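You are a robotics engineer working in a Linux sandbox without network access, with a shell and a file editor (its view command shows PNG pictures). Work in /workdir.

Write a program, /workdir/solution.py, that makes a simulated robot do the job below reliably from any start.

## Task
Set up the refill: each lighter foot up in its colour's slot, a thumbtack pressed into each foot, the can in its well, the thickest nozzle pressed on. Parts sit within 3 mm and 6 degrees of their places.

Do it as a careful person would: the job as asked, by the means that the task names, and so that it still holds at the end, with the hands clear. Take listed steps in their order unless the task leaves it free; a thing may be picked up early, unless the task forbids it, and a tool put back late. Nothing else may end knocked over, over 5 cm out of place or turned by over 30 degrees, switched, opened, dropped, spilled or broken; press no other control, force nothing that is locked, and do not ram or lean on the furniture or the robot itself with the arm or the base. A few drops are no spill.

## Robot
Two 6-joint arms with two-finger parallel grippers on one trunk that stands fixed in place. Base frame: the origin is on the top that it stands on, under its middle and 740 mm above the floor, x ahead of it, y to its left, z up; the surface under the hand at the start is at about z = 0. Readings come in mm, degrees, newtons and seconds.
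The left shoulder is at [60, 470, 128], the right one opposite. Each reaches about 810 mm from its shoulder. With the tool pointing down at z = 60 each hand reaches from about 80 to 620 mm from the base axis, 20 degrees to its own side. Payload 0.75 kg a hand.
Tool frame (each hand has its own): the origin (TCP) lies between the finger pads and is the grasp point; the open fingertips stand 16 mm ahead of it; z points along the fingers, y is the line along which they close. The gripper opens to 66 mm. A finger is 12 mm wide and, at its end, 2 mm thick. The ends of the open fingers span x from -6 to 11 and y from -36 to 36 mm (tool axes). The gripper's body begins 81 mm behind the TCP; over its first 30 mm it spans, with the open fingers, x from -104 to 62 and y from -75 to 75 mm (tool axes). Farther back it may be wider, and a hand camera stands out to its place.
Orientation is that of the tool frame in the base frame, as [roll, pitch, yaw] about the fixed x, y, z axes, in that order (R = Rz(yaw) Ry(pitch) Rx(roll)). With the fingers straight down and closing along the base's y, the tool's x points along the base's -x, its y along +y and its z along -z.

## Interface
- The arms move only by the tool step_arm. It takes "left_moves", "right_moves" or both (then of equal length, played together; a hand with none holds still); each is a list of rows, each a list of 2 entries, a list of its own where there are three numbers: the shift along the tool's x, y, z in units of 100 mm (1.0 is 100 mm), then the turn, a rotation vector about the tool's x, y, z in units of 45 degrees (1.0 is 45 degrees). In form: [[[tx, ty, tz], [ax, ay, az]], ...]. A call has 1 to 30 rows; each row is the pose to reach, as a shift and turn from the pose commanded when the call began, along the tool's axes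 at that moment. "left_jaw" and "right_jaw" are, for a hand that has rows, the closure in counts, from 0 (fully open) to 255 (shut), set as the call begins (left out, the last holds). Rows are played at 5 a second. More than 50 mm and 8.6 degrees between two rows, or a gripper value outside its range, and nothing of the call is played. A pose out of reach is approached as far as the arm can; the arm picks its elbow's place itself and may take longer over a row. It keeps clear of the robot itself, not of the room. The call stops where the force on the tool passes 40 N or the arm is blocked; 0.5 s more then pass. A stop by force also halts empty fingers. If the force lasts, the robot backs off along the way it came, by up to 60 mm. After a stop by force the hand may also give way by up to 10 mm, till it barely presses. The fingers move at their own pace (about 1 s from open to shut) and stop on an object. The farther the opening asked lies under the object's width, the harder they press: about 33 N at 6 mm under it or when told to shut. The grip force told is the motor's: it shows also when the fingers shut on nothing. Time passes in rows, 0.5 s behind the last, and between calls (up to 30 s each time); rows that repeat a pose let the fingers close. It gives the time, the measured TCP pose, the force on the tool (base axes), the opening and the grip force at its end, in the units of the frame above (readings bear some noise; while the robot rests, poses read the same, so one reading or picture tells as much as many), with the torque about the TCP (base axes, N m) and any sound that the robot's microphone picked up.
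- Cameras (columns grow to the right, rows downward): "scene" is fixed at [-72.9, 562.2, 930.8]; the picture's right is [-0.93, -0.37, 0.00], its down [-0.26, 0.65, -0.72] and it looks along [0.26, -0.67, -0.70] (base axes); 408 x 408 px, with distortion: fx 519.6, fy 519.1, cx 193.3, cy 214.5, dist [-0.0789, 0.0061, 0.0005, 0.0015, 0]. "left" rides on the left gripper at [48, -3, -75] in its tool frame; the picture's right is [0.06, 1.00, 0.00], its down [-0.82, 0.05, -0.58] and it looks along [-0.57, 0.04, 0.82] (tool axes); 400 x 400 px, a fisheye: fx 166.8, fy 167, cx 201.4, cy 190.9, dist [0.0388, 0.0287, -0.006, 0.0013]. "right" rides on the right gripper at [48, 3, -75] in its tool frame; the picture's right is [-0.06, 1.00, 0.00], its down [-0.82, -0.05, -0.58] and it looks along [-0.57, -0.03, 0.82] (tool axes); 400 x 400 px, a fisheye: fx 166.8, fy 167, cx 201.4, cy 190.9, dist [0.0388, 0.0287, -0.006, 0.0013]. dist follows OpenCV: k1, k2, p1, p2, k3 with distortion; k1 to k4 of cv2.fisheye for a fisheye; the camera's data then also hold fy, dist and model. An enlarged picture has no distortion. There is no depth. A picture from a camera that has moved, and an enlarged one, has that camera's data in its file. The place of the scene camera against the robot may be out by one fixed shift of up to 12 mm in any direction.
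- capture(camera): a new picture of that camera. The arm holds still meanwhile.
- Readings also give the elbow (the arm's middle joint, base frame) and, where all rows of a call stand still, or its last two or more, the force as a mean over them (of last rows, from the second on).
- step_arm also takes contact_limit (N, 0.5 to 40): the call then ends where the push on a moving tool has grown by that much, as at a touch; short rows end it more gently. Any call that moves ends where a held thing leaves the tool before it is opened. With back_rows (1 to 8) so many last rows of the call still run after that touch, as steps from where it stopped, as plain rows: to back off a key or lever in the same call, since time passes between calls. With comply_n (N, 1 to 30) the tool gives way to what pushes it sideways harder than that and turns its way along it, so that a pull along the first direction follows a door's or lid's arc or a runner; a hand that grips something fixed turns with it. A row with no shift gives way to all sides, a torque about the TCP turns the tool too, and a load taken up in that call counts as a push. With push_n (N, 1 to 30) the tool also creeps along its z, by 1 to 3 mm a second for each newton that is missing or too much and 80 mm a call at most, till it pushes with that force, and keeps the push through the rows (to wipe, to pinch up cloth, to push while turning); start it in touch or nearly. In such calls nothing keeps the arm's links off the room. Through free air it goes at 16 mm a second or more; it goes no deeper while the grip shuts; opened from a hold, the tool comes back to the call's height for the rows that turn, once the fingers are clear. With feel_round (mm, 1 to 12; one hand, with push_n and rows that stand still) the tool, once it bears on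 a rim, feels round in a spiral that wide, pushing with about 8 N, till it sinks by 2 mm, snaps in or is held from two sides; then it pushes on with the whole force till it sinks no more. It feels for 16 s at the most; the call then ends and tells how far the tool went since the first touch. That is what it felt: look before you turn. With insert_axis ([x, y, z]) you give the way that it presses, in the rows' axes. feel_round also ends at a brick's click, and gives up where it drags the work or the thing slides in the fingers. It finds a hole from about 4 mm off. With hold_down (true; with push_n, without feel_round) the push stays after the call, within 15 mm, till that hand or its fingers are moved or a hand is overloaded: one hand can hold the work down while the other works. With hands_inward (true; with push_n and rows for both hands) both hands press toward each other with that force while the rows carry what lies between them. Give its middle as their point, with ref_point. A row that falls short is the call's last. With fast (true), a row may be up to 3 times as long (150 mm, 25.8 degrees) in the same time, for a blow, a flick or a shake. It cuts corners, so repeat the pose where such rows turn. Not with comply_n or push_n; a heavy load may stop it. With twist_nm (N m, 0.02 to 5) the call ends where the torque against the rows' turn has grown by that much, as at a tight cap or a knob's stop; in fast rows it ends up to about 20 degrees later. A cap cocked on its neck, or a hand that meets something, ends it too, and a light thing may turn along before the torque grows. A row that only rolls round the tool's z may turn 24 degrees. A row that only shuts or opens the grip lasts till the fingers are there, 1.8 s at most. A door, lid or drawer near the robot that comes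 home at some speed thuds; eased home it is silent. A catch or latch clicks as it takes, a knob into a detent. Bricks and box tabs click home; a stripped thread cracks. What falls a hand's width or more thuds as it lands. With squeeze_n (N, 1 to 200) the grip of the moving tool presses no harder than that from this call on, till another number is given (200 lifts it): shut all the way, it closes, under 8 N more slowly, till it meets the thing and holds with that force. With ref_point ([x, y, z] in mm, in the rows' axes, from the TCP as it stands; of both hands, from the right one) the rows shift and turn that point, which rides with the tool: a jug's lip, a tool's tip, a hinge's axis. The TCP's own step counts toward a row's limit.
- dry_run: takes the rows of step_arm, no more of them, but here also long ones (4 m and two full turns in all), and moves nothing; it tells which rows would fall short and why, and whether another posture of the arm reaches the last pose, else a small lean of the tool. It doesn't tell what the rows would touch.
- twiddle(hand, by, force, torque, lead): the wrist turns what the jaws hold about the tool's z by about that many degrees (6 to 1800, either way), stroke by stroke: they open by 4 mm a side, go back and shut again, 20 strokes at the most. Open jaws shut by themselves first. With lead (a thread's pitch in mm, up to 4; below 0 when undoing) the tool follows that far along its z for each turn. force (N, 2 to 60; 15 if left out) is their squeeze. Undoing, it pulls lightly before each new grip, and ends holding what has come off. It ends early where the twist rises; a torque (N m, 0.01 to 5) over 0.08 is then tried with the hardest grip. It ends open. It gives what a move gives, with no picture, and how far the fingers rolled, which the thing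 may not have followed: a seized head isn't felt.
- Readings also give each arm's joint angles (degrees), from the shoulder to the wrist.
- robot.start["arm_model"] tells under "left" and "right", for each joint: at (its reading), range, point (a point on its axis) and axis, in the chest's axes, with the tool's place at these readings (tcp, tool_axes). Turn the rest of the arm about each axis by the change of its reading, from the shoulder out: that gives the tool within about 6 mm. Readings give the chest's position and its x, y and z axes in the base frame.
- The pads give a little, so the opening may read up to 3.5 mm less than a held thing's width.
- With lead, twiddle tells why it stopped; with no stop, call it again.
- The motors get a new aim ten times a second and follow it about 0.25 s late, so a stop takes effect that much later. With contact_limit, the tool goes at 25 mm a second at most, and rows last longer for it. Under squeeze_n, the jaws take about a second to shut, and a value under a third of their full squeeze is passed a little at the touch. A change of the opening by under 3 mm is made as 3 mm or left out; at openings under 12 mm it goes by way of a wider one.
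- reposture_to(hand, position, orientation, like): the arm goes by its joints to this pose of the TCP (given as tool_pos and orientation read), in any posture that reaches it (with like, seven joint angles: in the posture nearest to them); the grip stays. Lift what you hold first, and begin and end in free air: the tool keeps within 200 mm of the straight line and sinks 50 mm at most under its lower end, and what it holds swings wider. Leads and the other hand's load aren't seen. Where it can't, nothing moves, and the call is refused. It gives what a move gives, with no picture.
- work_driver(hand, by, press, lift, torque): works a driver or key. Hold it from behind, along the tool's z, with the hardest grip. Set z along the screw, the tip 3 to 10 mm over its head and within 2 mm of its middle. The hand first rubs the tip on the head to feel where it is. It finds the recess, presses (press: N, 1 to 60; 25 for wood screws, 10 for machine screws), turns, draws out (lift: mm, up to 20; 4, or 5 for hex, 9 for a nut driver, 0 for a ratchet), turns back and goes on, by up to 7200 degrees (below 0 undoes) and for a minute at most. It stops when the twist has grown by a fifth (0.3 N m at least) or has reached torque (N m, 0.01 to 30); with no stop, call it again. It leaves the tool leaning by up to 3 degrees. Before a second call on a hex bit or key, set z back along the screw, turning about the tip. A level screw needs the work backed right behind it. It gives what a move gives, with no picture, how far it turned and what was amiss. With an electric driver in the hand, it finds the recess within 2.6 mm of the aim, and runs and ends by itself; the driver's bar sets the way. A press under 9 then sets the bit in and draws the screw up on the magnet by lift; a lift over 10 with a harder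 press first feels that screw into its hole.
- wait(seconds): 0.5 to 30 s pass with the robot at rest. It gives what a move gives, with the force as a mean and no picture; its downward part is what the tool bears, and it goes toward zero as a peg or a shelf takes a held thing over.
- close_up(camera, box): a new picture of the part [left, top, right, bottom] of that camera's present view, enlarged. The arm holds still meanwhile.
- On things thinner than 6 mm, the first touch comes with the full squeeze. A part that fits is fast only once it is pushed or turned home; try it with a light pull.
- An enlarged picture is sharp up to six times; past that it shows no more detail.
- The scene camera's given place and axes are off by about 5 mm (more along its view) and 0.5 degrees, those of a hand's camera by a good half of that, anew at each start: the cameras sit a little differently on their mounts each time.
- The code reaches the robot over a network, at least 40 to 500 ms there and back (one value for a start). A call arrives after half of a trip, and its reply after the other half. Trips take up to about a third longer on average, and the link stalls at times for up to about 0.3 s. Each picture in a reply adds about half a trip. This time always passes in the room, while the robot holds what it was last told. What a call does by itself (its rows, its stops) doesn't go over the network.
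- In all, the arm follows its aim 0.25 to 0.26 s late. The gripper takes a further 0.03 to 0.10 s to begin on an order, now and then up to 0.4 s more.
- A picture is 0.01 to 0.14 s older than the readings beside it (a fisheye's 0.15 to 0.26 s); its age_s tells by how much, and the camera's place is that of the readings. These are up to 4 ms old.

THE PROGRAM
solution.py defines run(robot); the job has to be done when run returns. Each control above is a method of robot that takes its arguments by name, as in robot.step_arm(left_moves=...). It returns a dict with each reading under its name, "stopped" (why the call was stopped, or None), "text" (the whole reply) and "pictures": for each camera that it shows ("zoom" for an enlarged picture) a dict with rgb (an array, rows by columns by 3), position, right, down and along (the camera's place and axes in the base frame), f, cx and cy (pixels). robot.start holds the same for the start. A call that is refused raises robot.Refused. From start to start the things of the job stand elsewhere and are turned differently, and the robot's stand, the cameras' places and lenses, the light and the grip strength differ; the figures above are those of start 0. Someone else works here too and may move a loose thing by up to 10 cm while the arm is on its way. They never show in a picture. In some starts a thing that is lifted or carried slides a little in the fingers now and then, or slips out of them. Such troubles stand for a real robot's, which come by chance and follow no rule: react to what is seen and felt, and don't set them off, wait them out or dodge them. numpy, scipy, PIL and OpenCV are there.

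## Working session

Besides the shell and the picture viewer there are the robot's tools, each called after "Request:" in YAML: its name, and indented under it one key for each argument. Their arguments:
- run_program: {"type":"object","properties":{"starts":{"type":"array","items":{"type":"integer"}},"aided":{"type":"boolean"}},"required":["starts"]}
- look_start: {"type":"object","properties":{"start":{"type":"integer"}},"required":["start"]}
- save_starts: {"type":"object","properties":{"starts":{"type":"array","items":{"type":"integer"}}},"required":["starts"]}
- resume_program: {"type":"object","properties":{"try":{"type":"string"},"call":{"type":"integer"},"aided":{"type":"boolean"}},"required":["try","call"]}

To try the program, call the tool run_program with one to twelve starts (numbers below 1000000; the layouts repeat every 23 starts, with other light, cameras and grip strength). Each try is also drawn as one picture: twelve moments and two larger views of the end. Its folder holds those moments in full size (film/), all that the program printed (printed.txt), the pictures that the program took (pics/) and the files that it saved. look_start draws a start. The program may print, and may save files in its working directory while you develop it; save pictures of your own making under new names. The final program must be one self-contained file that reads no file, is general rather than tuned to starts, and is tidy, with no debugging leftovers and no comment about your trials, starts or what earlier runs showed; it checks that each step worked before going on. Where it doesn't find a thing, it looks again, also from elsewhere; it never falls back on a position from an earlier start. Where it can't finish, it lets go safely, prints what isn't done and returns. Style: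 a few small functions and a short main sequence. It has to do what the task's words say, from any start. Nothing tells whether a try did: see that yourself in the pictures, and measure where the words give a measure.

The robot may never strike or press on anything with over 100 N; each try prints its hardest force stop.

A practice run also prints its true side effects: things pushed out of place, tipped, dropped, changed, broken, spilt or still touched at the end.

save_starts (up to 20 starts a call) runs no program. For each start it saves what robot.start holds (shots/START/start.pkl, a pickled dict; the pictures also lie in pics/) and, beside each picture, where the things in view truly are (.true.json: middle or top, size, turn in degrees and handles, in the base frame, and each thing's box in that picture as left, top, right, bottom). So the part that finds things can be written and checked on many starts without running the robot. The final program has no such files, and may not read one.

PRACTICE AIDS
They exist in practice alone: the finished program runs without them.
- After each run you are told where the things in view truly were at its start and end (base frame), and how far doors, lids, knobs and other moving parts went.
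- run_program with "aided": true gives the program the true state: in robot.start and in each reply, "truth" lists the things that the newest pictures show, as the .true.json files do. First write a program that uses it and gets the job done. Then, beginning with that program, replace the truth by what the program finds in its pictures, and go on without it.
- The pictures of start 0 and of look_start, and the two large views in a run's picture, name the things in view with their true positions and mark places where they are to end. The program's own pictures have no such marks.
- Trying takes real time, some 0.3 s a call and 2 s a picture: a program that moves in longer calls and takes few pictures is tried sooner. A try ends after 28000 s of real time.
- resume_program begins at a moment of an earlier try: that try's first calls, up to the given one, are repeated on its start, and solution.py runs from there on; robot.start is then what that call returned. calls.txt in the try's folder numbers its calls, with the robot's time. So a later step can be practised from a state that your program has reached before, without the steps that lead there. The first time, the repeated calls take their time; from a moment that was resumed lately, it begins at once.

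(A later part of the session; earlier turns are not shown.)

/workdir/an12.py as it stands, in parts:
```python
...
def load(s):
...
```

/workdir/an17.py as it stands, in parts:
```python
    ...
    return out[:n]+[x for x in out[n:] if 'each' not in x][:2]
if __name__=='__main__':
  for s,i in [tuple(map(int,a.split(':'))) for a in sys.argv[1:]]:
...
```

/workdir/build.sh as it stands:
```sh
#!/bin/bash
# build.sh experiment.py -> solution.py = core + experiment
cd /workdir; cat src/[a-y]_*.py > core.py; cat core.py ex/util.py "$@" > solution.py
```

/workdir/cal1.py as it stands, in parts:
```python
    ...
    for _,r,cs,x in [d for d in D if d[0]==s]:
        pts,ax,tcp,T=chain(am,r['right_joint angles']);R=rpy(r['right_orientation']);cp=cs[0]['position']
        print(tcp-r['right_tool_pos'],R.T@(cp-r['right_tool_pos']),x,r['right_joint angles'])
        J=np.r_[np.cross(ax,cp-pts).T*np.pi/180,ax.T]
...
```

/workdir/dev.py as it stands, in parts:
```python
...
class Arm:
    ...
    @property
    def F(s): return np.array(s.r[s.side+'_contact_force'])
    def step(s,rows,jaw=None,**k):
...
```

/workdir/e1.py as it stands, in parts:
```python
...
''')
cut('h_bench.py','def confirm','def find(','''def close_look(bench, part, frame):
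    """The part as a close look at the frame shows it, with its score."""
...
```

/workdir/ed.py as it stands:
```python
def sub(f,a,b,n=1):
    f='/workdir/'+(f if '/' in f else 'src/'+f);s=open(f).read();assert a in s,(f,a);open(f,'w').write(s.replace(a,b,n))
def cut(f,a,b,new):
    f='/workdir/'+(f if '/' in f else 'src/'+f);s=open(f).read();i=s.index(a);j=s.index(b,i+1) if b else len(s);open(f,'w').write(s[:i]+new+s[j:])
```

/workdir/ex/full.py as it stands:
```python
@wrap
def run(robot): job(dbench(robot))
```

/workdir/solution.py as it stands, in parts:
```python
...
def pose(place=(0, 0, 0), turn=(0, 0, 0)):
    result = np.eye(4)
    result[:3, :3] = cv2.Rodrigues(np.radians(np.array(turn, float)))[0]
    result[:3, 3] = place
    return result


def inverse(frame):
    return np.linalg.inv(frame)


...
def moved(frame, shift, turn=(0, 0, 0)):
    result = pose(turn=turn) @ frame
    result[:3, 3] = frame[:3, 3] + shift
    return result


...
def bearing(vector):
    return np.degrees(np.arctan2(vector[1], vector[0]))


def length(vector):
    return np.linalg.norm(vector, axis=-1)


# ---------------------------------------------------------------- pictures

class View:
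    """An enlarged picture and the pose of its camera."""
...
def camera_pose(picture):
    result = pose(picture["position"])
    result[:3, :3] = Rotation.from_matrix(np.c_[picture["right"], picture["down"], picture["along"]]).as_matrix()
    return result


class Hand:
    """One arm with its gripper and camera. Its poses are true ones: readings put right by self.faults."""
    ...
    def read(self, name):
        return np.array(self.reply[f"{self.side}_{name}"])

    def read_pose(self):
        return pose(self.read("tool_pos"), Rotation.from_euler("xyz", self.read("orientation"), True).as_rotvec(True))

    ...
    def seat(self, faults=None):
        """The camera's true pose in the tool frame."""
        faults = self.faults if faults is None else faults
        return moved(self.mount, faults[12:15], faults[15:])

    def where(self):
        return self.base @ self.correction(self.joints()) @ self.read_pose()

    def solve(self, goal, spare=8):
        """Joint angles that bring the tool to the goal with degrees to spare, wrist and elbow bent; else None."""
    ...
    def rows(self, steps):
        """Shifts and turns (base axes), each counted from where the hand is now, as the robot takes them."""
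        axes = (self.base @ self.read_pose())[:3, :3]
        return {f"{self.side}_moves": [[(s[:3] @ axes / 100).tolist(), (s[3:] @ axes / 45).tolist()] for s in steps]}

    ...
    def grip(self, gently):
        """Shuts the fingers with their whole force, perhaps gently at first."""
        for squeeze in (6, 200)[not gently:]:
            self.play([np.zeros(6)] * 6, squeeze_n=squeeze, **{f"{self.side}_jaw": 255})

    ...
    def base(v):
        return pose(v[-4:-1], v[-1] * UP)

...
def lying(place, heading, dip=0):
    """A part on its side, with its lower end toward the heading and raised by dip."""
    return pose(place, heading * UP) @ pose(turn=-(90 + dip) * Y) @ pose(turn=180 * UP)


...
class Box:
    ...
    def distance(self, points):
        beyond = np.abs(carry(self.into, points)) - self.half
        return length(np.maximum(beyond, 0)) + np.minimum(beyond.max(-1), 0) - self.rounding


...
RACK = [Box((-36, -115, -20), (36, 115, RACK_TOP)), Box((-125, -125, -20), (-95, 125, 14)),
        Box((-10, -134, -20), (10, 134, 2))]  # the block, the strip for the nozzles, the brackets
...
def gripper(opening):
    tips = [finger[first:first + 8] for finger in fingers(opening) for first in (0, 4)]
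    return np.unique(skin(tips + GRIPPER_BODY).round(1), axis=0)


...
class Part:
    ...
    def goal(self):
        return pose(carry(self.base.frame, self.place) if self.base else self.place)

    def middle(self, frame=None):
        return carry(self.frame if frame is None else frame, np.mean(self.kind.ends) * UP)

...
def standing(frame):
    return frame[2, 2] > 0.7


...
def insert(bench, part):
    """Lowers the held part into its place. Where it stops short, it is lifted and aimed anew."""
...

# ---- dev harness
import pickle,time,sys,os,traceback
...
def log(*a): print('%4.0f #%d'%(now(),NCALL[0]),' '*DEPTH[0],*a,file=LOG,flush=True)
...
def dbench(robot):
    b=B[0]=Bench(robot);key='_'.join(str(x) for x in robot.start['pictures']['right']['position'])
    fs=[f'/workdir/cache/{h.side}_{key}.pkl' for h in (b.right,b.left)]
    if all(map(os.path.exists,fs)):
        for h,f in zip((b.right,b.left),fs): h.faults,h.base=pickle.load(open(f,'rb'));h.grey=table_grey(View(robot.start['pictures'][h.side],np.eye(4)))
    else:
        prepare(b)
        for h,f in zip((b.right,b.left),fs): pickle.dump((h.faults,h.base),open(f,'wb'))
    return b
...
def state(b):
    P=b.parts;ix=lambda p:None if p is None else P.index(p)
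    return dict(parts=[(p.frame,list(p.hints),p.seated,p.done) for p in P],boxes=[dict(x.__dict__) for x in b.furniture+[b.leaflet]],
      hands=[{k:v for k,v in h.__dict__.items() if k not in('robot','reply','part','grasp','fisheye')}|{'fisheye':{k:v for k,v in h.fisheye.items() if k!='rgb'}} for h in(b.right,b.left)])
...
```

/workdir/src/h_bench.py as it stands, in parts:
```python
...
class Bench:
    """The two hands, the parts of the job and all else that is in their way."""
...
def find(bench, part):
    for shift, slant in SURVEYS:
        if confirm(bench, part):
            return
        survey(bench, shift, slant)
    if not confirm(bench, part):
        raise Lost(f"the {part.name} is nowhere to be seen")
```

Request:
run_program:
  starts: [0,3,9,11,12,13,14,15,16,17,18,19]

```text
start 0: the program ran to its end; ended at 0 s after 0 calls; force stops 0; side effects: none; picture: runs/037_start0/film.png
truly, at the start (base frame, mm): empty lighter middle [218.0, -355.0, 7.0], turned 16.0 degrees; empty lighter middle [330.0, -376.0, 7.0], turned -4.0 degrees; empty lighter middle [400.0, -356.0, 7.0], turned 30.0 degrees; small gas can middle [280.0, -154.0, 70.0], turned 87.0 degrees; thumbtack middle [166.0, -63.0, 4.0], turned -92.0 degrees; thumbtack middle [171.0, 10.0, 4.0], turned -29.0 degrees; burner tube middle [335.0, 295.0, 104.0], turned -90.0 degrees; wind shield middle [335.0, 295.0, 109.0], turned -90.0 degrees; scrap tray middle [265.0, 455.0, 9.0], turned -90.0 degrees; bench burner middle [335.0, 295.0, 38.0], turned -90.0 degrees; burner leaflet middle [614.0, 325.0, 133.0], turned -90.0 degrees; refill leaflet middle [552.0, -159.0, 133.0], turned -90.0 degrees; sooty jet middle [295.0, 165.0, 21.0], turned -90.0 degrees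; new jet middle [255.0, 165.0, 21.0], turned -90.0 degrees
truly, at the end (base frame, mm): empty lighter middle [218.0, -355.0, 7.0], turned 16.0 degrees; empty lighter middle [330.0, -376.0, 7.0], turned -4.0 degrees; empty lighter middle [400.0, -356.0, 7.0], turned 30.0 degrees; small gas can middle [280.0, -154.0, 70.0], turned 87.0 degrees; thumbtack middle [166.0, -63.0, 4.0], turned -92.0 degrees; thumbtack middle [171.0, 10.0, 4.0], turned -29.0 degrees; burner tube middle [335.0, 295.0, 104.0], turned -90.0 degrees; wind shield middle [335.0, 295.0, 109.0], turned -90.0 degrees; scrap tray middle [265.0, 455.0, 9.0], turned -90.0 degrees; bench burner middle [335.0, 295.0, 38.0], turned -90.0 degrees; burner leaflet middle [614.0, 325.0, 133.0], turned -90.0 degrees; refill leaflet middle [552.0, -159.0, 133.0], turned -90.0 degrees; sooty jet middle [295.0, 165.0, 21.0], turned -90.0 degrees; new jet middle [255.0, 165.0, 21.0], turned -90.0 degrees
^^^^^^^^^^^^^
  File "solution.py", line 937, in look
    self.go(hand, goal)
    ~~~~~~~^^^^^^^^^^^^
  File "solution.py", line 915, in go
    part, points = hand.part, gripper(hand.read("width"))
                              ~~~~~~~^^^^^^^^^^^^^^^^^^^^
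TypeError: unhashable type: 'numpy.ndarray'

start 3: the program ran to its end; ended at 0 s after 0 calls; force stops 0; side effects: none; picture: runs/037_start3/film.png
truly, at the start (base frame, mm): empty lighter middle [183.0, -277.0, 7.0], turned 42.0 degrees; empty lighter middle [314.0, -400.0, 7.0], turned -10.0 degrees; empty lighter middle [389.0, -363.0, 7.0], turned -26.0 degrees; small gas can middle [230.0, 38.0, 70.0], turned 99.0 degrees; thumbtack middle [442.0, -55.0, 4.0], turned -22.0 degrees; thumbtack middle [222.0, 138.0, 4.0], turned 35.0 degrees; thumbtack middle [300.0, -29.0, 4.0], turned 163.0 degrees; burner tube middle [335.0, 295.0, 104.0], turned -90.0 degrees; wind shield middle [335.0, 295.0, 109.0], turned -90.0 degrees; scrap tray middle [265.0, 455.0, 9.0], turned -90.0 degrees; bench burner middle [335.0, 295.0, 38.0], turned -90.0 degrees; burner leaflet middle [614.0, 325.0, 133.0], turned -90.0 degrees; sooty jet middle [295.0, 165.0, 21.0], turned -90.0 degrees; new jet middle [255.0, 165.0, 21.0], turned -90.0 degrees; refill leaflet middle [601.0, -163.0, 133.0], turned -96.0 degrees
truly, at the end (base frame, mm): empty lighter middle [183.0, -277.0, 7.0], turned 42.0 degrees; empty lighter middle [314.0, -400.0, 7.0], turned -10.0 degrees; empty lighter middle [389.0, -363.0, 7.0], turned -26.0 degrees; small gas can middle [230.0, 38.0, 70.0], turned 99.0 degrees; thumbtack middle [442.0, -55.0, 4.0], turned -22.0 degrees; thumbtack middle [222.0, 138.0, 4.0], turned 35.0 degrees; thumbtack middle [300.0, -29.0, 4.0], turned 163.0 degrees; burner tube middle [335.0, 295.0, 104.0], turned -90.0 degrees; wind shield middle [335.0, 295.0, 109.0], turned -90.0 degrees; scrap tray middle [265.0, 455.0, 9.0], turned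 -90.0 degrees; bench burner middle [335.0, 295.0, 38.0], turned -90.0 degrees; burner leaflet middle [614.0, 325.0, 133.0], turned -90.0 degrees; sooty jet middle [295.0, 165.0, 21.0], turned -90.0 degrees; new jet middle [255.0, 165.0, 21.0], turned -90.0 degrees; refill leaflet middle [601.0, -163.0, 133.0], turned -96.0 degrees
^^^^^^^^^^^^^
  File "solution.py", line 937, in look
    self.go(hand, goal)
    ~~~~~~~^^^^^^^^^^^^
  File "solution.py", line 915, in go
    part, points = hand.part, gripper(hand.read("width"))
                              ~~~~~~~^^^^^^^^^^^^^^^^^^^^
TypeError: unhashable type: 'numpy.ndarray'

start 9: the program ran to its end; ended at 0 s after 0 calls; force stops 0; side effects: none; picture: runs/037_start9/film.png
truly, at the start (base frame, mm): empty lighter middle [81.0, -272.0, 7.0], turned 13.0 degrees; empty lighter middle [161.0, -356.0, 7.0], turned 2.0 degrees; empty lighter middle [249.0, -388.0, 7.0], turned -1.0 degrees; small gas can middle [125.0, -93.0, 70.0], turned -105.0 degrees; thumbtack middle [259.0, -9.0, 4.0], turned -161.0 degrees; thumbtack middle [263.0, -92.0, 4.0], turned 166.0 degrees; thumbtack middle [235.0, -210.0, 4.0], turned 63.0 degrees; burner tube middle [285.0, 295.0, 104.0], turned -90.0 degrees; wind shield middle [285.0, 295.0, 109.0], turned -90.0 degrees; burner leaflet middle [564.0, 325.0, 133.0], turned -90.0 degrees; scrap tray middle [215.0, 455.0, 9.0], turned -90.0 degrees; bench burner middle [285.0, 295.0, 38.0], turned -90.0 degrees; refill leaflet middle [539.0, -194.0, 133.0], turned -89.0 degrees; sooty jet middle [245.0, 165.0, 21.0], turned -90.0 degrees; new jet middle [205.0, 165.0, 21.0], turned -90.0 degrees; light switch rocker middle [686.0, -500.0, 453.0],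 turned to 7.0 degrees (shut -7.0, open 7.0)
truly, at the end (base frame, mm): empty lighter middle [81.0, -272.0, 7.0], turned 13.0 degrees; empty lighter middle [161.0, -356.0, 7.0], turned 2.0 degrees; empty lighter middle [249.0, -388.0, 7.0], turned -1.0 degrees; small gas can middle [125.0, -93.0, 70.0], turned -105.0 degrees; thumbtack middle [259.0, -9.0, 4.0], turned -161.0 degrees; thumbtack middle [263.0, -92.0, 4.0], turned 166.0 degrees; thumbtack middle [235.0, -210.0, 4.0], turned 63.0 degrees; burner tube middle [285.0, 295.0, 104.0], turned -90.0 degrees; wind shield middle [285.0, 295.0, 109.0], turned -90.0 degrees; burner leaflet middle [564.0, 325.0, 133.0], turned -90.0 degrees; scrap tray middle [215.0, 455.0, 9.0], turned -90.0 degrees; bench burner middle [285.0, 295.0, 38.0], turned -90.0 degrees; refill leaflet middle [539.0, -194.0, 133.0], turned -89.0 degrees; sooty jet middle [245.0, 165.0, 21.0], turned -90.0 degrees; new jet middle [205.0, 165.0, 21.0], turned -90.0 degrees; light switch rocker middle [686.0, -500.0, 453.0], turned to 7.0 degrees (shut -7.0, open 7.0)
truly, parts that move: light switch rocker turns from -7 (shut) to 7 (open) degrees: 7 at the start, 7 to 7 on the way, 7 at the end
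^^^^^^^^^^^^^
  File "solution.py", line 937, in look
    self.go(hand, goal)
    ~~~~~~~^^^^^^^^^^^^
  File "solution.py", line 915, in go
    part, points = hand.part, gripper(hand.read("width"))
                              ~~~~~~~^^^^^^^^^^^^^^^^^^^^
TypeError: unhashable type: 'numpy.ndarray'

start 11: the program ran to its end; ended at 0 s after 0 calls; force stops 0; side effects: none; picture: runs/037_start11/film.png
truly, at the start (base frame, mm): empty lighter middle [125.0, -335.0, 7.0], turned 9.0 degrees; empty lighter middle [280.0, -411.0, 7.0], turned 25.0 degrees; empty lighter middle [364.0, -424.0, 7.0], turned 30.0 degrees; small gas can middle [422.0, -250.0, 70.0], turned 87.0 degrees; thumbtack middle [397.0, 30.0, 4.0], turned 157.0 degrees; thumbtack middle [106.0, -161.0, 4.0], turned 167.0 degrees; thumbtack middle [243.0, 23.0, 4.0], turned -107.0 degrees; thick adapter nozzle middle [187.0, -280.0, 3.0], turned 56.0 degrees; burner tube middle [335.0, 295.0, 104.0], turned -90.0 degrees; wind shield middle [335.0, 295.0, 109.0], turned -90.0 degrees; scrap tray middle [265.0, 455.0, 9.0], turned -90.0 degrees; bench burner middle [335.0, 295.0, 38.0], turned -90.0 degrees; burner leaflet middle [614.0, 325.0, 133.0], turned -90.0 degrees; sooty jet middle [295.0, 165.0, 21.0], turned -90.0 degrees; new jet middle [255.0, 165.0, 21.0], turned -90.0 degrees; light switch rocker middle [736.0, -500.0, 453.0], turned to 7.0 degrees (shut -7.0, open 7.0)
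truly, at the end (base frame, mm): empty lighter middle [125.0, -335.0, 7.0], turned 9.0 degrees; empty lighter middle [280.0, -411.0, 7.0], turned 25.0 degrees; empty lighter middle [364.0, -424.0, 7.0], turned 30.0 degrees; small gas can middle [422.0, -250.0, 70.0], turned 87.0 degrees; thumbtack middle [397.0, 30.0, 4.0], turned 157.0 degrees; thumbtack middle [106.0, -161.0, 4.0], turned 167.0 degrees; thumbtack middle [243.0, 23.0, 4.0], turned -107.0 degrees; thick adapter nozzle middle [187.0, -280.0, 3.0], turned 56.0 degrees; burner tube middle [335.0, 295.0, 104.0], turned -90.0 degrees; wind shield middle [335.0, 295.0, 109.0], turned -90.0 degrees; scrap tray middle [265.0, 455.0, 9.0], turned -90.0 degrees; bench burner middle [335.0, 295.0, 38.0], turned -90.0 degrees; burner leaflet middle [614.0, 325.0, 133.0], turned -90.0 degrees; sooty jet middle [295.0, 165.0, 21.0], turned -90.0 degrees; new jet middle [255.0, 165.0, 21.0], turned -90.0 degrees; light switch rocker middle [736.0, -500.0, 453.0], turned to 7.0 degrees (shut -7.0, open 7.0)
truly, parts that move: light switch rocker turns from -7 (shut) to 7 (open) degrees: 7 at the start, 7 to 7 on the way, 7 at the end
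^^^^^^^^^^^^^
  File "solution.py", line 937, in look
    self.go(hand, goal)
    ~~~~~~~^^^^^^^^^^^^
  File "solution.py", line 915, in go
    part, points = hand.part, gripper(hand.read("width"))
                              ~~~~~~~^^^^^^^^^^^^^^^^^^^^
TypeError: unhashable type: 'numpy.ndarray'

start 12: the program ran to its end; ended at 0 s after 0 calls; force stops 0; side effects: none; picture: runs/037_start12/film.png
truly, at the start (base frame, mm): empty lighter middle [148.0, -308.0, 7.0], turned -32.0 degrees; empty lighter middle [328.0, -376.0, 7.0], turned -8.0 degrees; empty lighter middle [412.0, -407.0, 7.0], turned -21.0 degrees; small gas can middle [310.0, 42.0, 70.0], turned -66.0 degrees; thumbtack middle [224.0, 49.0, 4.0], turned 73.0 degrees; thumbtack middle [127.0, -165.0, 4.0], turned -104.0 degrees; thumbtack middle [149.0, -209.0, 4.0], turned 153.0 degrees; thick adapter nozzle middle [186.0, -208.0, 6.0], turned 15.0 degrees; burner tube middle [335.0, 295.0, 104.0], turned -90.0 degrees; wind shield middle [335.0, 295.0, 109.0], turned -90.0 degrees; scrap tray middle [265.0, 455.0, 9.0], turned -90.0 degrees; bench burner middle [335.0, 295.0, 38.0], turned -90.0 degrees; burner leaflet middle [614.0, 325.0, 133.0], turned -90.0 degrees; refill leaflet middle [567.0, -207.0, 133.0], turned -88.0 degrees; middling adapter nozzle middle [245.0, -190.0, 20.0], turned -90.0 degrees; new jet middle [255.0, 165.0, 21.0], turned -90.0 degrees
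truly, at the end (base frame, mm): empty lighter middle [148.0, -308.0, 7.0], turned -32.0 degrees; empty lighter middle [328.0, -376.0, 7.0], turned -8.0 degrees; empty lighter middle [412.0, -407.0, 7.0], turned -21.0 degrees; small gas can middle [310.0, 42.0, 70.0], turned -66.0 degrees; thumbtack middle [224.0, 49.0, 4.0], turned 73.0 degrees; thumbtack middle [127.0, -165.0, 4.0], turned -104.0 degrees; thumbtack middle [149.0, -209.0, 4.0], turned 153.0 degrees; thick adapter nozzle middle [186.0, -208.0, 6.0], turned 15.0 degrees; burner tube middle [335.0, 295.0, 104.0], turned -90.0 degrees; wind shield middle [335.0, 295.0, 109.0], turned -90.0 degrees; scrap tray middle [265.0, 455.0, 9.0], turned -90.0 degrees; bench burner middle [335.0, 295.0, 38.0], turned -90.0 degrees; burner leaflet middle [614.0, 325.0, 133.0], turned -90.0 degrees; refill leaflet middle [567.0, -207.0, 133.0], turned -88.0 degrees; middling adapter nozzle middle [245.0, -190.0, 20.0], turned -90.0 degrees; new jet middle [255.0, 165.0, 21.0], turned -90.0 degrees
^^^^^^^^^^^^^
  File "solution.py", line 937, in look
    self.go(hand, goal)
    ~~~~~~~^^^^^^^^^^^^
  File "solution.py", line 915, in go
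    part, points = hand.part, gripper(hand.read("width"))
                              ~~~~~~~^^^^^^^^^^^^^^^^^^^^
TypeError: unhashable type: 'numpy.ndarray'

start 13: the program ran to its end; ended at 0 s after 0 calls; force stops 0; side effects: none; picture: runs/037_start13/film.png
truly, at the start (base frame, mm): empty lighter middle [170.0, -374.0, 7.0], turned -5.0 degrees; empty lighter middle [231.0, -419.0, 7.0], turned 0.0 degrees; empty lighter middle [337.0, -413.0, 7.0], turned -1.0 degrees; small gas can middle [238.0, -58.0, 70.0], turned -72.0 degrees; thumbtack middle [52.0, -298.0, 4.0], turned -5.0 degrees; burner tube middle [285.0, 295.0, 104.0], turned -90.0 degrees; wind shield middle [285.0, 295.0, 109.0], turned -90.0 degrees; burner leaflet middle [564.0, 325.0, 133.0], turned -90.0 degrees; scrap tray middle [215.0, 455.0, 9.0], turned -90.0 degrees; bench burner middle [285.0, 295.0, 38.0], turned -90.0 degrees; refill leaflet middle [478.0, -247.0, 133.0], turned -92.0 degrees; sooty jet middle [245.0, 165.0, 21.0], turned -90.0 degrees; new jet middle [205.0, 165.0, 21.0], turned -90.0 degrees
truly, at the end (base frame, mm): empty lighter middle [170.0, -374.0, 7.0], turned -5.0 degrees; empty lighter middle [231.0, -419.0, 7.0], turned 0.0 degrees; empty lighter middle [337.0, -413.0, 7.0], turned -1.0 degrees; small gas can middle [238.0, -58.0, 70.0], turned -72.0 degrees; thumbtack middle [52.0, -298.0, 4.0], turned -5.0 degrees; burner tube middle [285.0, 295.0, 104.0], turned -90.0 degrees; wind shield middle [285.0, 295.0, 109.0], turned -90.0 degrees; burner leaflet middle [564.0, 325.0, 133.0], turned -90.0 degrees; scrap tray middle [215.0, 455.0, 9.0], turned -90.0 degrees; bench burner middle [285.0, 295.0, 38.0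], turned -90.0 degrees; refill leaflet middle [478.0, -247.0, 133.0], turned -92.0 degrees; sooty jet middle [245.0, 165.0, 21.0], turned -90.0 degrees; new jet middle [205.0, 165.0, 21.0], turned -90.0 degrees
^^^^^^^^^^^^^
  File "solution.py", line 937, in look
    self.go(hand, goal)
    ~~~~~~~^^^^^^^^^^^^
  File "solution.py", line 915, in go
    part, points = hand.part, gripper(hand.read("width"))
                              ~~~~~~~^^^^^^^^^^^^^^^^^^^^
TypeError: unhashable type: 'numpy.ndarray'

start 14: the program ran to its end; ended at 0 s after 0 calls; force stops 0; side effects: none; picture: runs/037_start14/film.png
truly, at the start (base frame, mm): empty lighter middle [169.0, -321.0, 7.0], turned 27.0 degrees; empty lighter middle [311.0, -354.0, 7.0], turned 5.0 degrees; empty lighter middle [363.0, -421.0, 7.0], turned 4.0 degrees; small gas can middle [177.0, -142.0, 70.0], turned -122.0 degrees; thumbtack middle [123.0, -15.0, 4.0], turned -94.0 degrees; thumbtack middle [177.0, 24.0, 4.0], turned -151.0 degrees; burner tube middle [335.0, 295.0, 104.0], turned -90.0 degrees; wind shield middle [335.0, 295.0, 109.0], turned -90.0 degrees; scrap tray middle [265.0, 455.0, 9.0], turned -90.0 degrees; bench burner middle [335.0, 295.0, 38.0], turned -90.0 degrees; burner leaflet middle [614.0, 325.0, 133.0], turned -90.0 degrees; sooty jet middle [295.0, 165.0, 21.0], turned -90.0 degrees; new jet middle [255.0, 165.0, 21.0], turned -90.0 degrees; refill leaflet middle [531.0, -179.0, 133.0], turned -87.0 degrees
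truly, at the end (base frame, mm): empty lighter middle [169.0, -321.0, 7.0], turned 27.0 degrees; empty lighter middle [311.0, -354.0, 7.0], turned 5.0 degrees; empty lighter middle [363.0, -421.0, 7.0], turned 4.0 degrees; small gas can middle [177.0, -142.0, 70.0], turned -122.0 degrees; thumbtack middle [123.0, -15.0, 4.0], turned -94.0 degrees; thumbtack middle [177.0, 24.0, 4.0], turned -151.0 degrees; burner tube middle [335.0, 295.0, 104.0], turned -90.0 degrees; wind shield middle [335.0, 295.0, 109.0], turned -90.0 degrees; scrap tray middle [265.0, 455.0, 9.0], turned -90.0 degrees; bench burner middle [335.0, 295.0, 38.0], turned -90.0 degrees; burner leaflet middle [614.0, 325.0, 133.0], turned -90.0 degrees; sooty jet middle [295.0, 165.0, 21.0], turned -90.0 degrees; new jet middle [255.0, 165.0, 21.0], turned -90.0 degrees; refill leaflet middle [531.0, -179.0, 133.0], turned -87.0 degrees
^^^^^^^^^^^^^
  File "solution.py", line 937, in look
    self.go(hand, goal)
    ~~~~~~~^^^^^^^^^^^^
  File "solution.py", line 915, in go
    part, points = hand.part, gripper(hand.read("width"))
                              ~~~~~~~^^^^^^^^^^^^^^^^^^^^
TypeError: unhashable type: 'numpy.ndarray'

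start 15: the program ran to its end; ended at 0 s after 0 calls; force stops 0; side effects: none; picture: runs/037_start15/film.png
truly, at the start (base frame, mm): empty lighter middle [235.0, -390.0, 7.0], turned 40.0 degrees; empty lighter middle [331.0, -402.0, 7.0], turned -7.0 degrees; empty lighter middle [419.0, -368.0, 7.0], turned 6.0 degrees; small gas can middle [307.0, 53.0, 70.0], turned 158.0 degrees; thumbtack middle [209.0, 15.0, 4.0], turned -129.0 degrees; thumbtack middle [281.0, -282.0, 4.0], turned 167.0 degrees; thumbtack middle [410.0, -290.0, 4.0], turned -124.0 degrees; burner tube middle [335.0, 295.0, 104.0], turned -90.0 degrees; wind shield middle [335.0, 295.0, 109.0], turned -90.0 degrees; scrap tray middle [265.0, 455.0, 9.0], turned -90.0 degrees; bench burner middle [335.0, 295.0, 38.0], turned -90.0 degrees; burner leaflet middle [614.0, 325.0, 133.0], turned -90.0 degrees; sooty jet middle [295.0, 165.0, 21.0], turned -90.0 degrees; new jet middle [255.0, 165.0, 21.0], turned -90.0 degrees
truly, at the end (base frame, mm): empty lighter middle [235.0, -390.0, 7.0], turned 40.0 degrees; empty lighter middle [331.0, -402.0, 7.0], turned -7.0 degrees; empty lighter middle [419.0, -368.0, 7.0], turned 6.0 degrees; small gas can middle [307.0, 53.0, 70.0], turned 158.0 degrees; thumbtack middle [209.0, 15.0, 4.0], turned -129.0 degrees; thumbtack middle [281.0, -282.0, 4.0], turned 167.0 degrees; thumbtack middle [410.0, -290.0, 4.0], turned -124.0 degrees; burner tube middle [335.0, 295.0, 104.0], turned -90.0 degrees; wind shield middle [335.0, 295.0, 109.0], turned -90.0 degrees; scrap tray middle [265.0, 455.0, 9.0], turned -90.0 degrees; bench burner middle [335.0, 295.0, 38.0], turned -90.0 degrees; burner leaflet middle [614.0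, 325.0, 133.0], turned -90.0 degrees; sooty jet middle [295.0, 165.0, 21.0], turned -90.0 degrees; new jet middle [255.0, 165.0, 21.0], turned -90.0 degrees
^^^^^^^^^^^^^
  File "solution.py", line 937, in look
    self.go(hand, goal)
    ~~~~~~~^^^^^^^^^^^^
  File "solution.py", line 915, in go
    part, points = hand.part, gripper(hand.read("width"))
                              ~~~~~~~^^^^^^^^^^^^^^^^^^^^
TypeError: unhashable type: 'numpy.ndarray'

start 16: the program ran to its end; ended at 0 s after 0 calls; force stops 0; side effects: none; picture: runs/037_start16/film.png
truly, at the start (base frame, mm): empty lighter middle [124.0, -293.0, 7.0], turned 2.0 degrees; empty lighter middle [184.0, -333.0, 7.0], turned 10.0 degrees; empty lighter middle [311.0, -345.0, 7.0], turned 33.0 degrees; small gas can middle [295.0, -203.0, 70.0], turned -35.0 degrees; thumbtack middle [428.0, 22.0, 4.0], turned 152.0 degrees; thumbtack middle [193.0, 59.0, 4.0], turned 154.0 degrees; burner tube middle [335.0, 295.0, 104.0], turned -90.0 degrees; wind shield middle [335.0, 295.0, 109.0], turned -90.0 degrees; scrap tray middle [265.0, 455.0, 9.0], turned -90.0 degrees; bench burner middle [335.0, 295.0, 38.0], turned -90.0 degrees; burner leaflet middle [614.0, 325.0, 133.0], turned -90.0 degrees; sooty jet middle [295.0, 165.0, 21.0], turned -90.0 degrees; new jet middle [255.0, 165.0, 21.0], turned -90.0 degrees; refill leaflet middle [588.0, -192.0, 133.0], turned -92.0 degrees
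truly, at the end (base frame, mm): empty lighter middle [124.0, -293.0, 7.0], turned 2.0 degrees; empty lighter middle [184.0, -333.0, 7.0], turned 10.0 degrees; empty lighter middle [311.0, -345.0, 7.0], turned 33.0 degrees; small gas can middle [295.0, -203.0, 70.0], turned -35.0 degrees; thumbtack middle [428.0, 22.0, 4.0], turned 152.0 degrees; thumbtack middle [193.0, 59.0, 4.0], turned 154.0 degrees; burner tube middle [335.0, 295.0, 104.0], turned -90.0 degrees; wind shield middle [335.0, 295.0, 109.0], turned -90.0 degrees; scrap tray middle [265.0, 455.0, 9.0], turned -90.0 degrees; bench burner middle [335.0, 295.0, 38.0], turned -90.0 degrees; burner leaflet middle [614.0, 325.0, 133.0], turned -90.0 degrees; sooty jet middle [295.0, 165.0, 21.0], turned -90.0 degrees; new jet middle [255.0, 165.0, 21.0], turned -90.0 degrees; refill leaflet middle [588.0, -192.0, 133.0], turned -92.0 degrees
^^^^^^^^^^^^^
  File "solution.py", line 937, in look
    self.go(hand, goal)
    ~~~~~~~^^^^^^^^^^^^
  File "solution.py", line 915, in go
    part, points = hand.part, gripper(hand.read("width"))
                              ~~~~~~~^^^^^^^^^^^^^^^^^^^^
TypeError: unhashable type: 'numpy.ndarray'

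start 17: the program ran to its end; ended at 0 s after 0 calls; force stops 0; side effects: none; picture: runs/037_start17/film.png
truly, at the start (base frame, mm): empty lighter middle [129.0, -325.0, 7.0], turned 6.0 degrees; empty lighter middle [324.0, -453.0, 7.0], turned 22.0 degrees; empty lighter middle [392.0, -423.0, 7.0], turned -5.0 degrees; small gas can middle [292.0, -125.0, 70.0], turned -140.0 degrees; scrap tray middle [265.0, 405.0, 9.0], turned -90.0 degrees; burner tube middle [335.0, 245.0, 104.0], turned -90.0 degrees; wind shield middle [335.0, 245.0, 109.0], turned -90.0 degrees; bench burner middle [335.0, 245.0, 38.0], turned -90.0 degrees; burner leaflet middle [614.0, 275.0, 133.0], turned -90.0 degrees; refill leaflet middle [556.0, -320.0, 133.0], turned -81.0 degrees; sooty jet middle [295.0, 115.0, 21.0], turned -90.0 degrees; new jet middle [255.0, 115.0, 21.0], turned -90.0 degrees
truly, at the end (base frame, mm): empty lighter middle [129.0, -325.0, 7.0], turned 6.0 degrees; empty lighter middle [324.0, -453.0, 7.0], turned 22.0 degrees; empty lighter middle [392.0, -423.0, 7.0], turned -5.0 degrees; small gas can middle [292.0, -125.0, 70.0], turned -140.0 degrees; scrap tray middle [265.0, 405.0, 9.0], turned -90.0 degrees; burner tube middle [335.0, 245.0, 104.0], turned -90.0 degrees; wind shield middle [335.0, 245.0, 109.0], turned -90.0 degrees; bench burner middle [335.0, 245.0, 38.0], turned -90.0 degrees; burner leaflet middle [614.0, 275.0, 133.0], turned -90.0 degrees; refill leaflet middle [556.0, -320.0, 133.0], turned -81.0 degrees; sooty jet middle [295.0, 115.0, 21.0], turned -90.0 degrees; new jet middle [255.0, 115.0, 21.0], turned -90.0 degrees
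^^^^^^^^^^^^^
  File "solution.py", line 937, in look
    self.go(hand, goal)
    ~~~~~~~^^^^^^^^^^^^
  File "solution.py", line 915, in go
    part, points = hand.part, gripper(hand.read("width"))
                              ~~~~~~~^^^^^^^^^^^^^^^^^^^^
TypeError: unhashable type: 'numpy.ndarray'

start 18: the program ran to its end; ended at 0 s after 0 calls; force stops 0; side effects: none; picture: runs/037_start18/film.png
truly, at the start (base frame, mm): empty lighter middle [194.0, -371.0, 7.0], turned 13.0 degrees; empty lighter middle [324.0, -368.0, 7.0], turned 10.0 degrees; empty lighter middle [456.0, -391.0, 7.0], turned 0.0 degrees; small gas can middle [177.0, -208.0, 70.0], turned -145.0 degrees; thumbtack middle [136.0, -61.0, 4.0], turned -156.0 degrees; burner tube middle [335.0, 295.0, 104.0], turned -90.0 degrees; wind shield middle [335.0, 295.0, 109.0], turned -90.0 degrees; scrap tray middle [265.0, 455.0, 9.0], turned -90.0 degrees; bench burner middle [335.0, 295.0, 38.0], turned -90.0 degrees; burner leaflet middle [614.0, 325.0, 133.0], turned -90.0 degrees; sooty jet middle [295.0, 165.0, 21.0], turned -90.0 degrees; thin adapter nozzle middle [245.0, -270.0, 20.0], turned -90.0 degrees; new jet middle [255.0, 165.0, 21.0], turned -90.0 degrees; light switch rocker middle [736.0, -500.0, 453.0], turned to 7.0 degrees (shut -7.0, open 7.0); refill leaflet middle [612.0, -224.0, 133.0], turned -87.0 degrees; middling adapter nozzle middle [245.0, -190.0, 20.0], turned -90.0 degrees
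truly, at the end (base frame, mm): empty lighter middle [194.0, -371.0, 7.0], turned 13.0 degrees; empty lighter middle [324.0, -368.0, 7.0], turned 10.0 degrees; empty lighter middle [456.0, -391.0, 7.0], turned 0.0 degrees; small gas can middle [177.0, -208.0, 70.0], turned -145.0 degrees; thumbtack middle [136.0, -61.0, 4.0], turned -156.0 degrees; burner tube middle [335.0, 295.0, 104.0], turned -90.0 degrees; wind shield middle [335.0, 295.0, 109.0], turned -90.0 degrees; scrap tray middle [265.0, 455.0, 9.0], turned -90.0 degrees; bench burner middle [335.0, 295.0, 38.0], turned -90.0 degrees; burner leaflet middle [614.0, 325.0, 133.0], turned -90.0 degrees; sooty jet middle [295.0, 165.0, 21.0], turned -90.0 degrees; thin adapter nozzle middle [245.0, -270.0, 20.0], turned -90.0 degrees; new jet middle [255.0, 165.0, 21.0], turned -90.0 degrees; light switch rocker middle [736.0, -500.0, 453.0], turned to 7.0 degrees (shut -7.0, open 7.0); refill leaflet middle [612.0, -224.0, 133.0], turned -87.0 degrees; middling adapter nozzle middle [245.0, -190.0, 20.0], turned -90.0 degrees
truly, parts that move: light switch rocker turns from -7 (shut) to 7 (open) degrees: 7 at the start, 7 to 7 on the way, 7 at the end
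^^^^^^^^^^^^^
  File "solution.py", line 937, in look
    self.go(hand, goal)
    ~~~~~~~^^^^^^^^^^^^
  File "solution.py", line 915, in go
    part, points = hand.part, gripper(hand.read("width"))
                              ~~~~~~~^^^^^^^^^^^^^^^^^^^^
TypeError: unhashable type: 'numpy.ndarray'

start 19: the program ran to its end; ended at 0 s after 0 calls; force stops 0; side effects: none; picture: runs/037_start19/film.png
truly, at the start (base frame, mm): empty lighter middle [132.0, -287.0, 7.0], turned -15.0 degrees; empty lighter middle [308.0, -367.0, 7.0], turned -8.0 degrees; empty lighter middle [444.0, -322.0, 7.0], turned -17.0 degrees; small gas can middle [116.0, -66.0, 70.0], turned 162.0 degrees; thumbtack middle [407.0, 70.0, 4.0], turned 36.0 degrees; thumbtack middle [358.0, -296.0, 9.0], turned -68.0 degrees; thumbtack middle [452.0, -153.0, 4.0], turned 22.0 degrees; burner tube middle [335.0, 295.0, 104.0], turned -90.0 degrees; wind shield middle [335.0, 295.0, 109.0], turned -90.0 degrees; scrap tray middle [265.0, 455.0, 9.0], turned -90.0 degrees; bench burner middle [335.0, 295.0, 38.0], turned -90.0 degrees; burner leaflet middle [614.0, 325.0, 133.0], turned -90.0 degrees; refill leaflet middle [601.0, -275.0, 133.0], turned -86.0 degrees; thin adapter nozzle middle [245.0, -270.0, 20.0], turned -90.0 degrees; middling adapter nozzle middle [245.0, -190.0, 20.0], turned -90.0 degrees; sooty jet middle [295.0, 165.0, 21.0], turned -90.0 degrees
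truly, at the end (base frame, mm): empty lighter middle [132.0, -287.0, 7.0], turned -15.0 degrees; empty lighter middle [308.0, -367.0, 7.0], turned -8.0 degrees; empty lighter middle [444.0, -322.0, 7.0], turned -17.0 degrees; small gas can middle [116.0, -66.0, 70.0], turned 162.0 degrees; thumbtack middle [407.0, 70.0, 4.0], turned 36.0 degrees; thumbtack middle [358.0, -296.0, 9.0], turned -68.0 degrees; thumbtack middle [452.0, -153.0, 4.0], turned 22.0 degrees; burner tube middle [335.0, 295.0, 104.0], turned -90.0 degrees; wind shield middle [335.0, 295.0, 109.0], turned -90.0 degrees; scrap tray middle [265.0, 455.0, 9.0], turned -90.0 degrees; bench burner middle [335.0, 295.0, 38.0], turned -90.0 degrees; burner leaflet middle [614.0, 325.0, 133.0], turned -90.0 degrees; refill leaflet middle [601.0, -275.0, 133.0], turned -86.0 degrees; thin adapter nozzle middle [245.0, -270.0, 20.0], turned -90.0 degrees; middling adapter nozzle middle [245.0, -190.0, 20.0], turned -90.0 degrees; sooty jet middle [295.0, 165.0, 21.0], turned -90.0 degrees
^^^^^^^^^^^^^
  File "solution.py", line 937, in look
    self.go(hand, goal)
    ~~~~~~~^^^^^^^^^^^^
  File "solution.py", line 915, in go
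    part, points = hand.part, gripper(hand.read("width"))
                              ~~~~~~~^^^^^^^^^^^^^^^^^^^^
TypeError: unhashable type: 'numpy.ndarray'
```

```bash
cd /workdir && python - <<'EOF'
from ed import *
sub('h_bench.py','gripper(hand.read("width"))','gripper(float(hand.read("width")))')
EOF
./build.sh ex/full.py
cat > mock.py <<'EOF'
# smoke test of the control flow on an ideal kinematic robot: mock.py LAYOUT [seed for mishaps]
import sys,os,pickle,types,numpy as np,random
os.makedirs('/workdir/tmp/mock',exist_ok=True);os.chdir('/workdir/tmp/mock');sys.path.insert(0,'/workdir')
s=int(sys.argv[1]);rnd=random.Random(int(sys.argv[2])) if len(sys.argv)>2 else None
src=open('/workdir/solution.py').read();i=src.find('# ---- dev harness');core,har=(src[:i],src[i:]) if i>0 else (src,'')
G={'__name__':'sol'};exec(compile(core,'solution.py','exec'),G);globals().update({k:v for k,v in G.items() if k[0]!='_'})
S=pickle.load(open(f'/workdir/shots/{s}/start.pkl','rb'));P,furn,leaf=pickle.load(open(f'/workdir/cache/layout{s}.pkl','rb'))
W=[dict(colour=c,frame=f) for c,f in P if f is not None];HS={};HELD={}
class Robot:
    start=S;Refused=type('Refused',(Exception,),{});state={k:v for k,v in S.items() if k!='pictures'}
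    def wait(r,seconds): r.state=dict(r.state,time_s=r.state['time_s']+seconds,stopped=None,heard=None);return r.state
    def dry_run(r,**k): return {'text':'ok'}
    def step_arm(r,**k):
        side='left' if 'left_moves' in k else 'right';h=HS[side];rows=k[side+'_moves'];assert 0<len(rows)<=30
        d=np.diff(np.r_[np.zeros((1,2,3)),rows],axis=0);assert length(d[:,0]).max()<.5 and length(d[:,1]).max()*45<8.9,(length(d[:,0]).max(),length(d[:,1]).max()*45)
        T=h.read_pose()@pose(np.multiply(rows[-1][0],100),np.multiply(rows[-1][1],45));st=dict(r.state,stopped=None,heard=None);st['time_s']+=.5+len(rows)/5
        q=h.solve(h.base@T,-25);st[side+'_contact_force']=[0,0,0.]
        if q is not None: st[side+'_joint angles']=np.insert(q,2,0).tolist()
        st[side+'_tool_pos']=T[:3,3].tolist();st[side+'_orientation']=Rotation.from_matrix(T[:3,:3]).as_euler('xyz',True).tolist();T=h.base@T
        if side in HELD:
            w,held=HELD[side];w['frame']=T@held;z=w['frame'][2,3];home=next((p for p in B0[0].parts if p.colour==w['colour'] and length(p.goal()[:2,3]-w['frame'][:2,3])<3),None) if standing(w['frame']) and w['frame'][0,3]>-9 and abs(w['frame'][1,3])<99 else None
            if home and z<home.goal()[2,3]+.8: st[side+'_contact_force']=[0,0,6.5 if k.get('squeeze_n') else 40];st['heard']='snap';w['frame'][2,3]=home.goal()[2,3]
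            if rnd and rnd.random()<.02 and not home and z>100 and w['colour'] in('green','black'):
                w['frame']=lying((*(T[:2,3]+[rnd.gauss(0,40),rnd.gauss(0,40)]),4.45),rnd.uniform(0,360),4) if rnd.random()<.6 or w['colour']=='black' else pose((-60,T[1,3],13.1),180*X)
                if RACK[0].distance(w['frame'][:3,3])<3: w['frame'][2,3]+=36
                del HELD[side];st['stopped']='the held thing left the tool';st[side+'_width']=0.
        j=k.get(side+'_jaw')
        if j==255:
            w=min(W,key=lambda w:length(w['frame'][:3,3]-T[:3,3])*(.3 if w['colour'] not in('green','black') else 1)+50*(w['colour']!=WANT[0]));HELD[side]=w,inverse(T)@w['frame'];st[side+'_width']={'green':7.5,'black':4,'blue':38}.get(w['colour'],24)
        elif j is not None:
            st[side+'_width']=66*(1-j/255);w=HELD.pop(side,[None])[0]
            if w and -.95<w['frame'][2,2]<.7: w['frame']=lying((*w['frame'][:2,3],{'green':4.45,'black':3.8,'blue':19.6}.get(w['colour'],6.9)),bearing(-w['frame'][:3,2]))
        r.state=st;return st
WANT=[None];B0=[None]
def look(h,point,radius):
    v=View(dict(rgb=np.zeros((40,40,3),np.uint8),f=40,cx=20,cy=20),h.where()@h.seat());v.grey=np.ones(3);v.scale=1;v.point,v.radius=point,radius;return v
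def spot(v,p): return [(w['frame'].copy(),.9) for w in W if w['colour']==p.colour and length((p.middle(w['frame'])-v.point)[:2])<v.radius and not(standing(w['frame']) and w['frame'][2,3]>80 and RACK[0].distance(w['frame'][:3,3]*[1,1,0])<0)]
def refit(views,p,f,spread):
    WANT[0]=p.colour;w=min((w for w in W if w['colour']==p.colour),key=lambda w:length(w['frame'][:3,3]-f[:3,3]));F=w['frame'].copy()
    if abs(F[2,2])>.7: F=moved(f,F[:3,3]-f[:3,3])
    return F,.9*(length(F[:3,3]-f[:3,3])<12)
init=Bench.__init__
def binit(b,r):
    init(b,r);B0[0]=b;HS.update(left=b.left,right=b.right)
def learn(h):
    key='_'.join(str(x) for x in S['pictures']['right']['position']);h.base=pickle.load(open(f'/workdir/cache/{h.side}_{key}.pkl','rb'))[1];h.grey=np.ones(3)
Bench.__init__=binit;Hand.look=look;Hand.correction=lambda *a:np.eye(4)
G.update(spot=spot,refit=refit,find_leaflet=lambda v:leaf,find_clutter=lambda *a:furn[15:],slot_colours=lambda v:[c for c,f in P[:3]],learn_arm=learn)
exec(compile('\n'*core.count('\n')+har,'solution.py','exec'),G);G['note']=lambda *a:None;G.get('CAP',[0])[0]=9000
G['run'](Robot())
if har: os.system("grep -E 'PRINT|end real|Error' log.txt | cut -c1-140 | tail -12")
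EOF
(timeout 500 python mock.py 3 > tmp/p0.txt 2>&1 &); mkdir -p tmp/m2; sed 's#tmp/mock#tmp/m2#g' mock.py > tmp/mock2.py; timeout 500 python tmp/mock2.py 15 1 2>&1 | tail -14; sleep 3; tail -12 tmp/p0.txt
```

```text
2704 #1791  PRINT Trouble: the red lighter doesn't sit right.
2845 #1880  PRINT Trouble: the red lighter doesn't sit right.
2986 #1969  PRINT Trouble: the red lighter doesn't sit right.
3206 #2124  PRINT Trouble: the blue can doesn't sit right.
3348 #2222  PRINT Trouble: the blue can doesn't sit right.
3491 #2320  PRINT Trouble: the blue can doesn't sit right.
3634 #2418  PRINT Trouble: the blue can doesn't sit right.
3776 #2516  PRINT Trouble: the blue can doesn't sit right.
3919 #2614  PRINT Trouble: the blue can doesn't sit right.
4061 #2712  PRINT Trouble: the blue can doesn't sit right.
4084 #2736  PRINT Not done: ['purple lighter', 'yellow lighter', 'red lighter', 'green thumbtack on the purple lighter', 'green thumbtack on
4084 #2736  end real 209 cpu 207
```

```bash
cd /workdir && grep -m1 -A14 " insert " tmp/m2/log.txt | cut -c1-150; grep -m1 -A6 " settle " tmp/m2/log.txt | cut -c1-150
```

```text
 229 #185   insert purple lighter
 250 #197    refit@0 lighter [  1.5 -10.  133.4] tilt[-0.  0.] yaw-0 0.90 moved [-4.5  0.   2.4] dz0.0
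 256 #199    close_in 2 [-0.  0. -0.] [0. 0. 0.]
 256 #201    refit@0 lighter [  6. -10. 120.] tilt[-0.  0.] yaw-0 0.90 moved [0. 0. 0.] dz0.0
 265 #212    ** right  snap [  3.8 -10.   75.6] [ 0  0 40]
 265 #212    push 28.0:0(-0.0,0.0) 23.0:0(-0.0,0.0) 18.0:0(-0.0,0.0) 13.5:0 10.1:0 7.6:0 5.7:0 4.2:0 2.7:0 1.2:0 -0.3:40 lat [-0.  0.] F [ 0  0 40] w 
 269 #215   inspect purple lighter
 279 #225    refit@0 lighter [  6.  -10.   91.7] tilt[0. 0.] yaw0 0.90 moved [-0.  0.  5.] dz0.0
 279 #225    = False 
 279 #225   settle purple lighter
 302 #235    close_in 2 [-0.  0.  0.] [ 0.  0. -0.]
 304 #236    grip 24.0/0N/0
 306 #239    ** right  snap [ 6.  -6.6 95.4] [ 0  0 40]
 306 #239    push 3.2:0(0.0,0.0) 1.7:0(0.0,0.0) 0.2:40(0.0,0.0) lat [0. 0.] F [ 0  0 40] w 24
 310 #242   inspect purple lighter
 279 #225   settle purple lighter
 302 #235    close_in 2 [-0.  0.  0.] [ 0.  0. -0.]
 304 #236    grip 24.0/0N/0
 306 #239    ** right  snap [ 6.  -6.6 95.4] [ 0  0 40]
 306 #239    push 3.2:0(0.0,0.0) 1.7:0(0.0,0.0) 0.2:40(0.0,0.0) lat [0. 0.] F [ 0  0 40] w 24
 310 #242   inspect purple lighter
 328 #253    refit@0 lighter [  6.  -10.   92.2] tilt[0. 0.] yaw0 0.90 moved [-0.   0.   5.2] dz0.0
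```

```bash
cd /workdir && python - <<'EOF'
from ed import *
sub('./mock.py',"w['frame'][2,3]=home.goal()[2,3]","w['frame'][2,3]=home.goal()[2,3];HELD[side]=(dict(w),held)")
sub('./mock.py',"os.makedirs('/workdir/tmp/mock',exist_ok=True);os.chdir('/workdir/tmp/mock')","D='/workdir/tmp/mock'+sys.argv[1];os.makedirs(D,exist_ok=True);os.chdir(D)")
EOF
(timeout 500 python mock.py 3 > tmp/p0.txt 2>&1 &); timeout 500 python mock.py 15 1 2>&1 | tail -14; sleep 3; tail -12 tmp/p0.txt
```

```text
1212 #894  PRINT Trouble: the green thumbtack on the red lighter lies awkwardly.
1491 #1088  PRINT Trouble: the green thumbtack on the red lighter lies awkwardly.
1770 #1282  PRINT Trouble: the green thumbtack on the red lighter lies awkwardly.
2050 #1476  PRINT Trouble: the green thumbtack on the red lighter lies awkwardly.
2329 #1670  PRINT Trouble: the green thumbtack on the red lighter lies awkwardly.
2609 #1864  PRINT Trouble: the green thumbtack on the red lighter lies awkwardly.
2888 #2058  PRINT Trouble: the green thumbtack on the red lighter lies awkwardly.
3214 #2322  PRINT Not done: ['green thumbtack on the red lighter']
3214 #2322  end real 391 cpu 388
1601 #1204  end real 89 cpu 87
3091 #2025  PRINT Trouble: the red lighter doesn't sit right.
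3232 #2114  PRINT Trouble: the red lighter doesn't sit right.
3454 #2269  PRINT Trouble: the blue can doesn't sit right.
3597 #2367  PRINT Trouble: the blue can doesn't sit right.
3741 #2465  PRINT Trouble: the blue can doesn't sit right.
3885 #2563  PRINT Trouble: the blue can doesn't sit right.
4029 #2661  PRINT Trouble: the blue can doesn't sit right.
4173 #2759  PRINT Trouble: the blue can doesn't sit right.
4316 #2857  PRINT Trouble: the blue can doesn't sit right.
4339 #2881  PRINT Not done: ['purple lighter', 'yellow lighter', 'red lighter', 'green thumbtack on the purple lighter', 'green thumbtack on
4339 #2881  end real 236 cpu 232
```

```bash
cd /workdir && grep -A400 -m1 "install tack red" tmp/mock15/log.txt | grep -E "spot|easiest|spare_place|= " | grep -v "None \[" | head -14 | cut -c1-130
```

```text
 952 #712   spot@0 ['[-147.3  181.2    4.4] down138 0.90']
 960 #715    easiest_grasp tack red lighter
 960 #716     = <right open24> 3.78 
 970 #721     spot@0 ['[-147.3  181.2    4.4] down138 0.90']
 987 #734    spare_place tack red lighter <right open24>
 987 #736     = [-180.   118.     4.5] down-90 
1017 #759   spot@0 ['[-180.   118.9    4.5] down-90 0.90']
1023 #761    easiest_grasp tack red lighter
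1023 #762     = <right open24> 3.74 
1030 #766     spot@0 ['[-180.   118.9    4.5] down-90 0.90']
1047 #779    spare_place tack red lighter <right open24>
1047 #781     = [-141.4  181.4    4.5] down135 
1091 #807   spot@0 ['[-140.8  180.8    4.5] down135 0.90']
1099 #810    easiest_grasp tack red lighter
```

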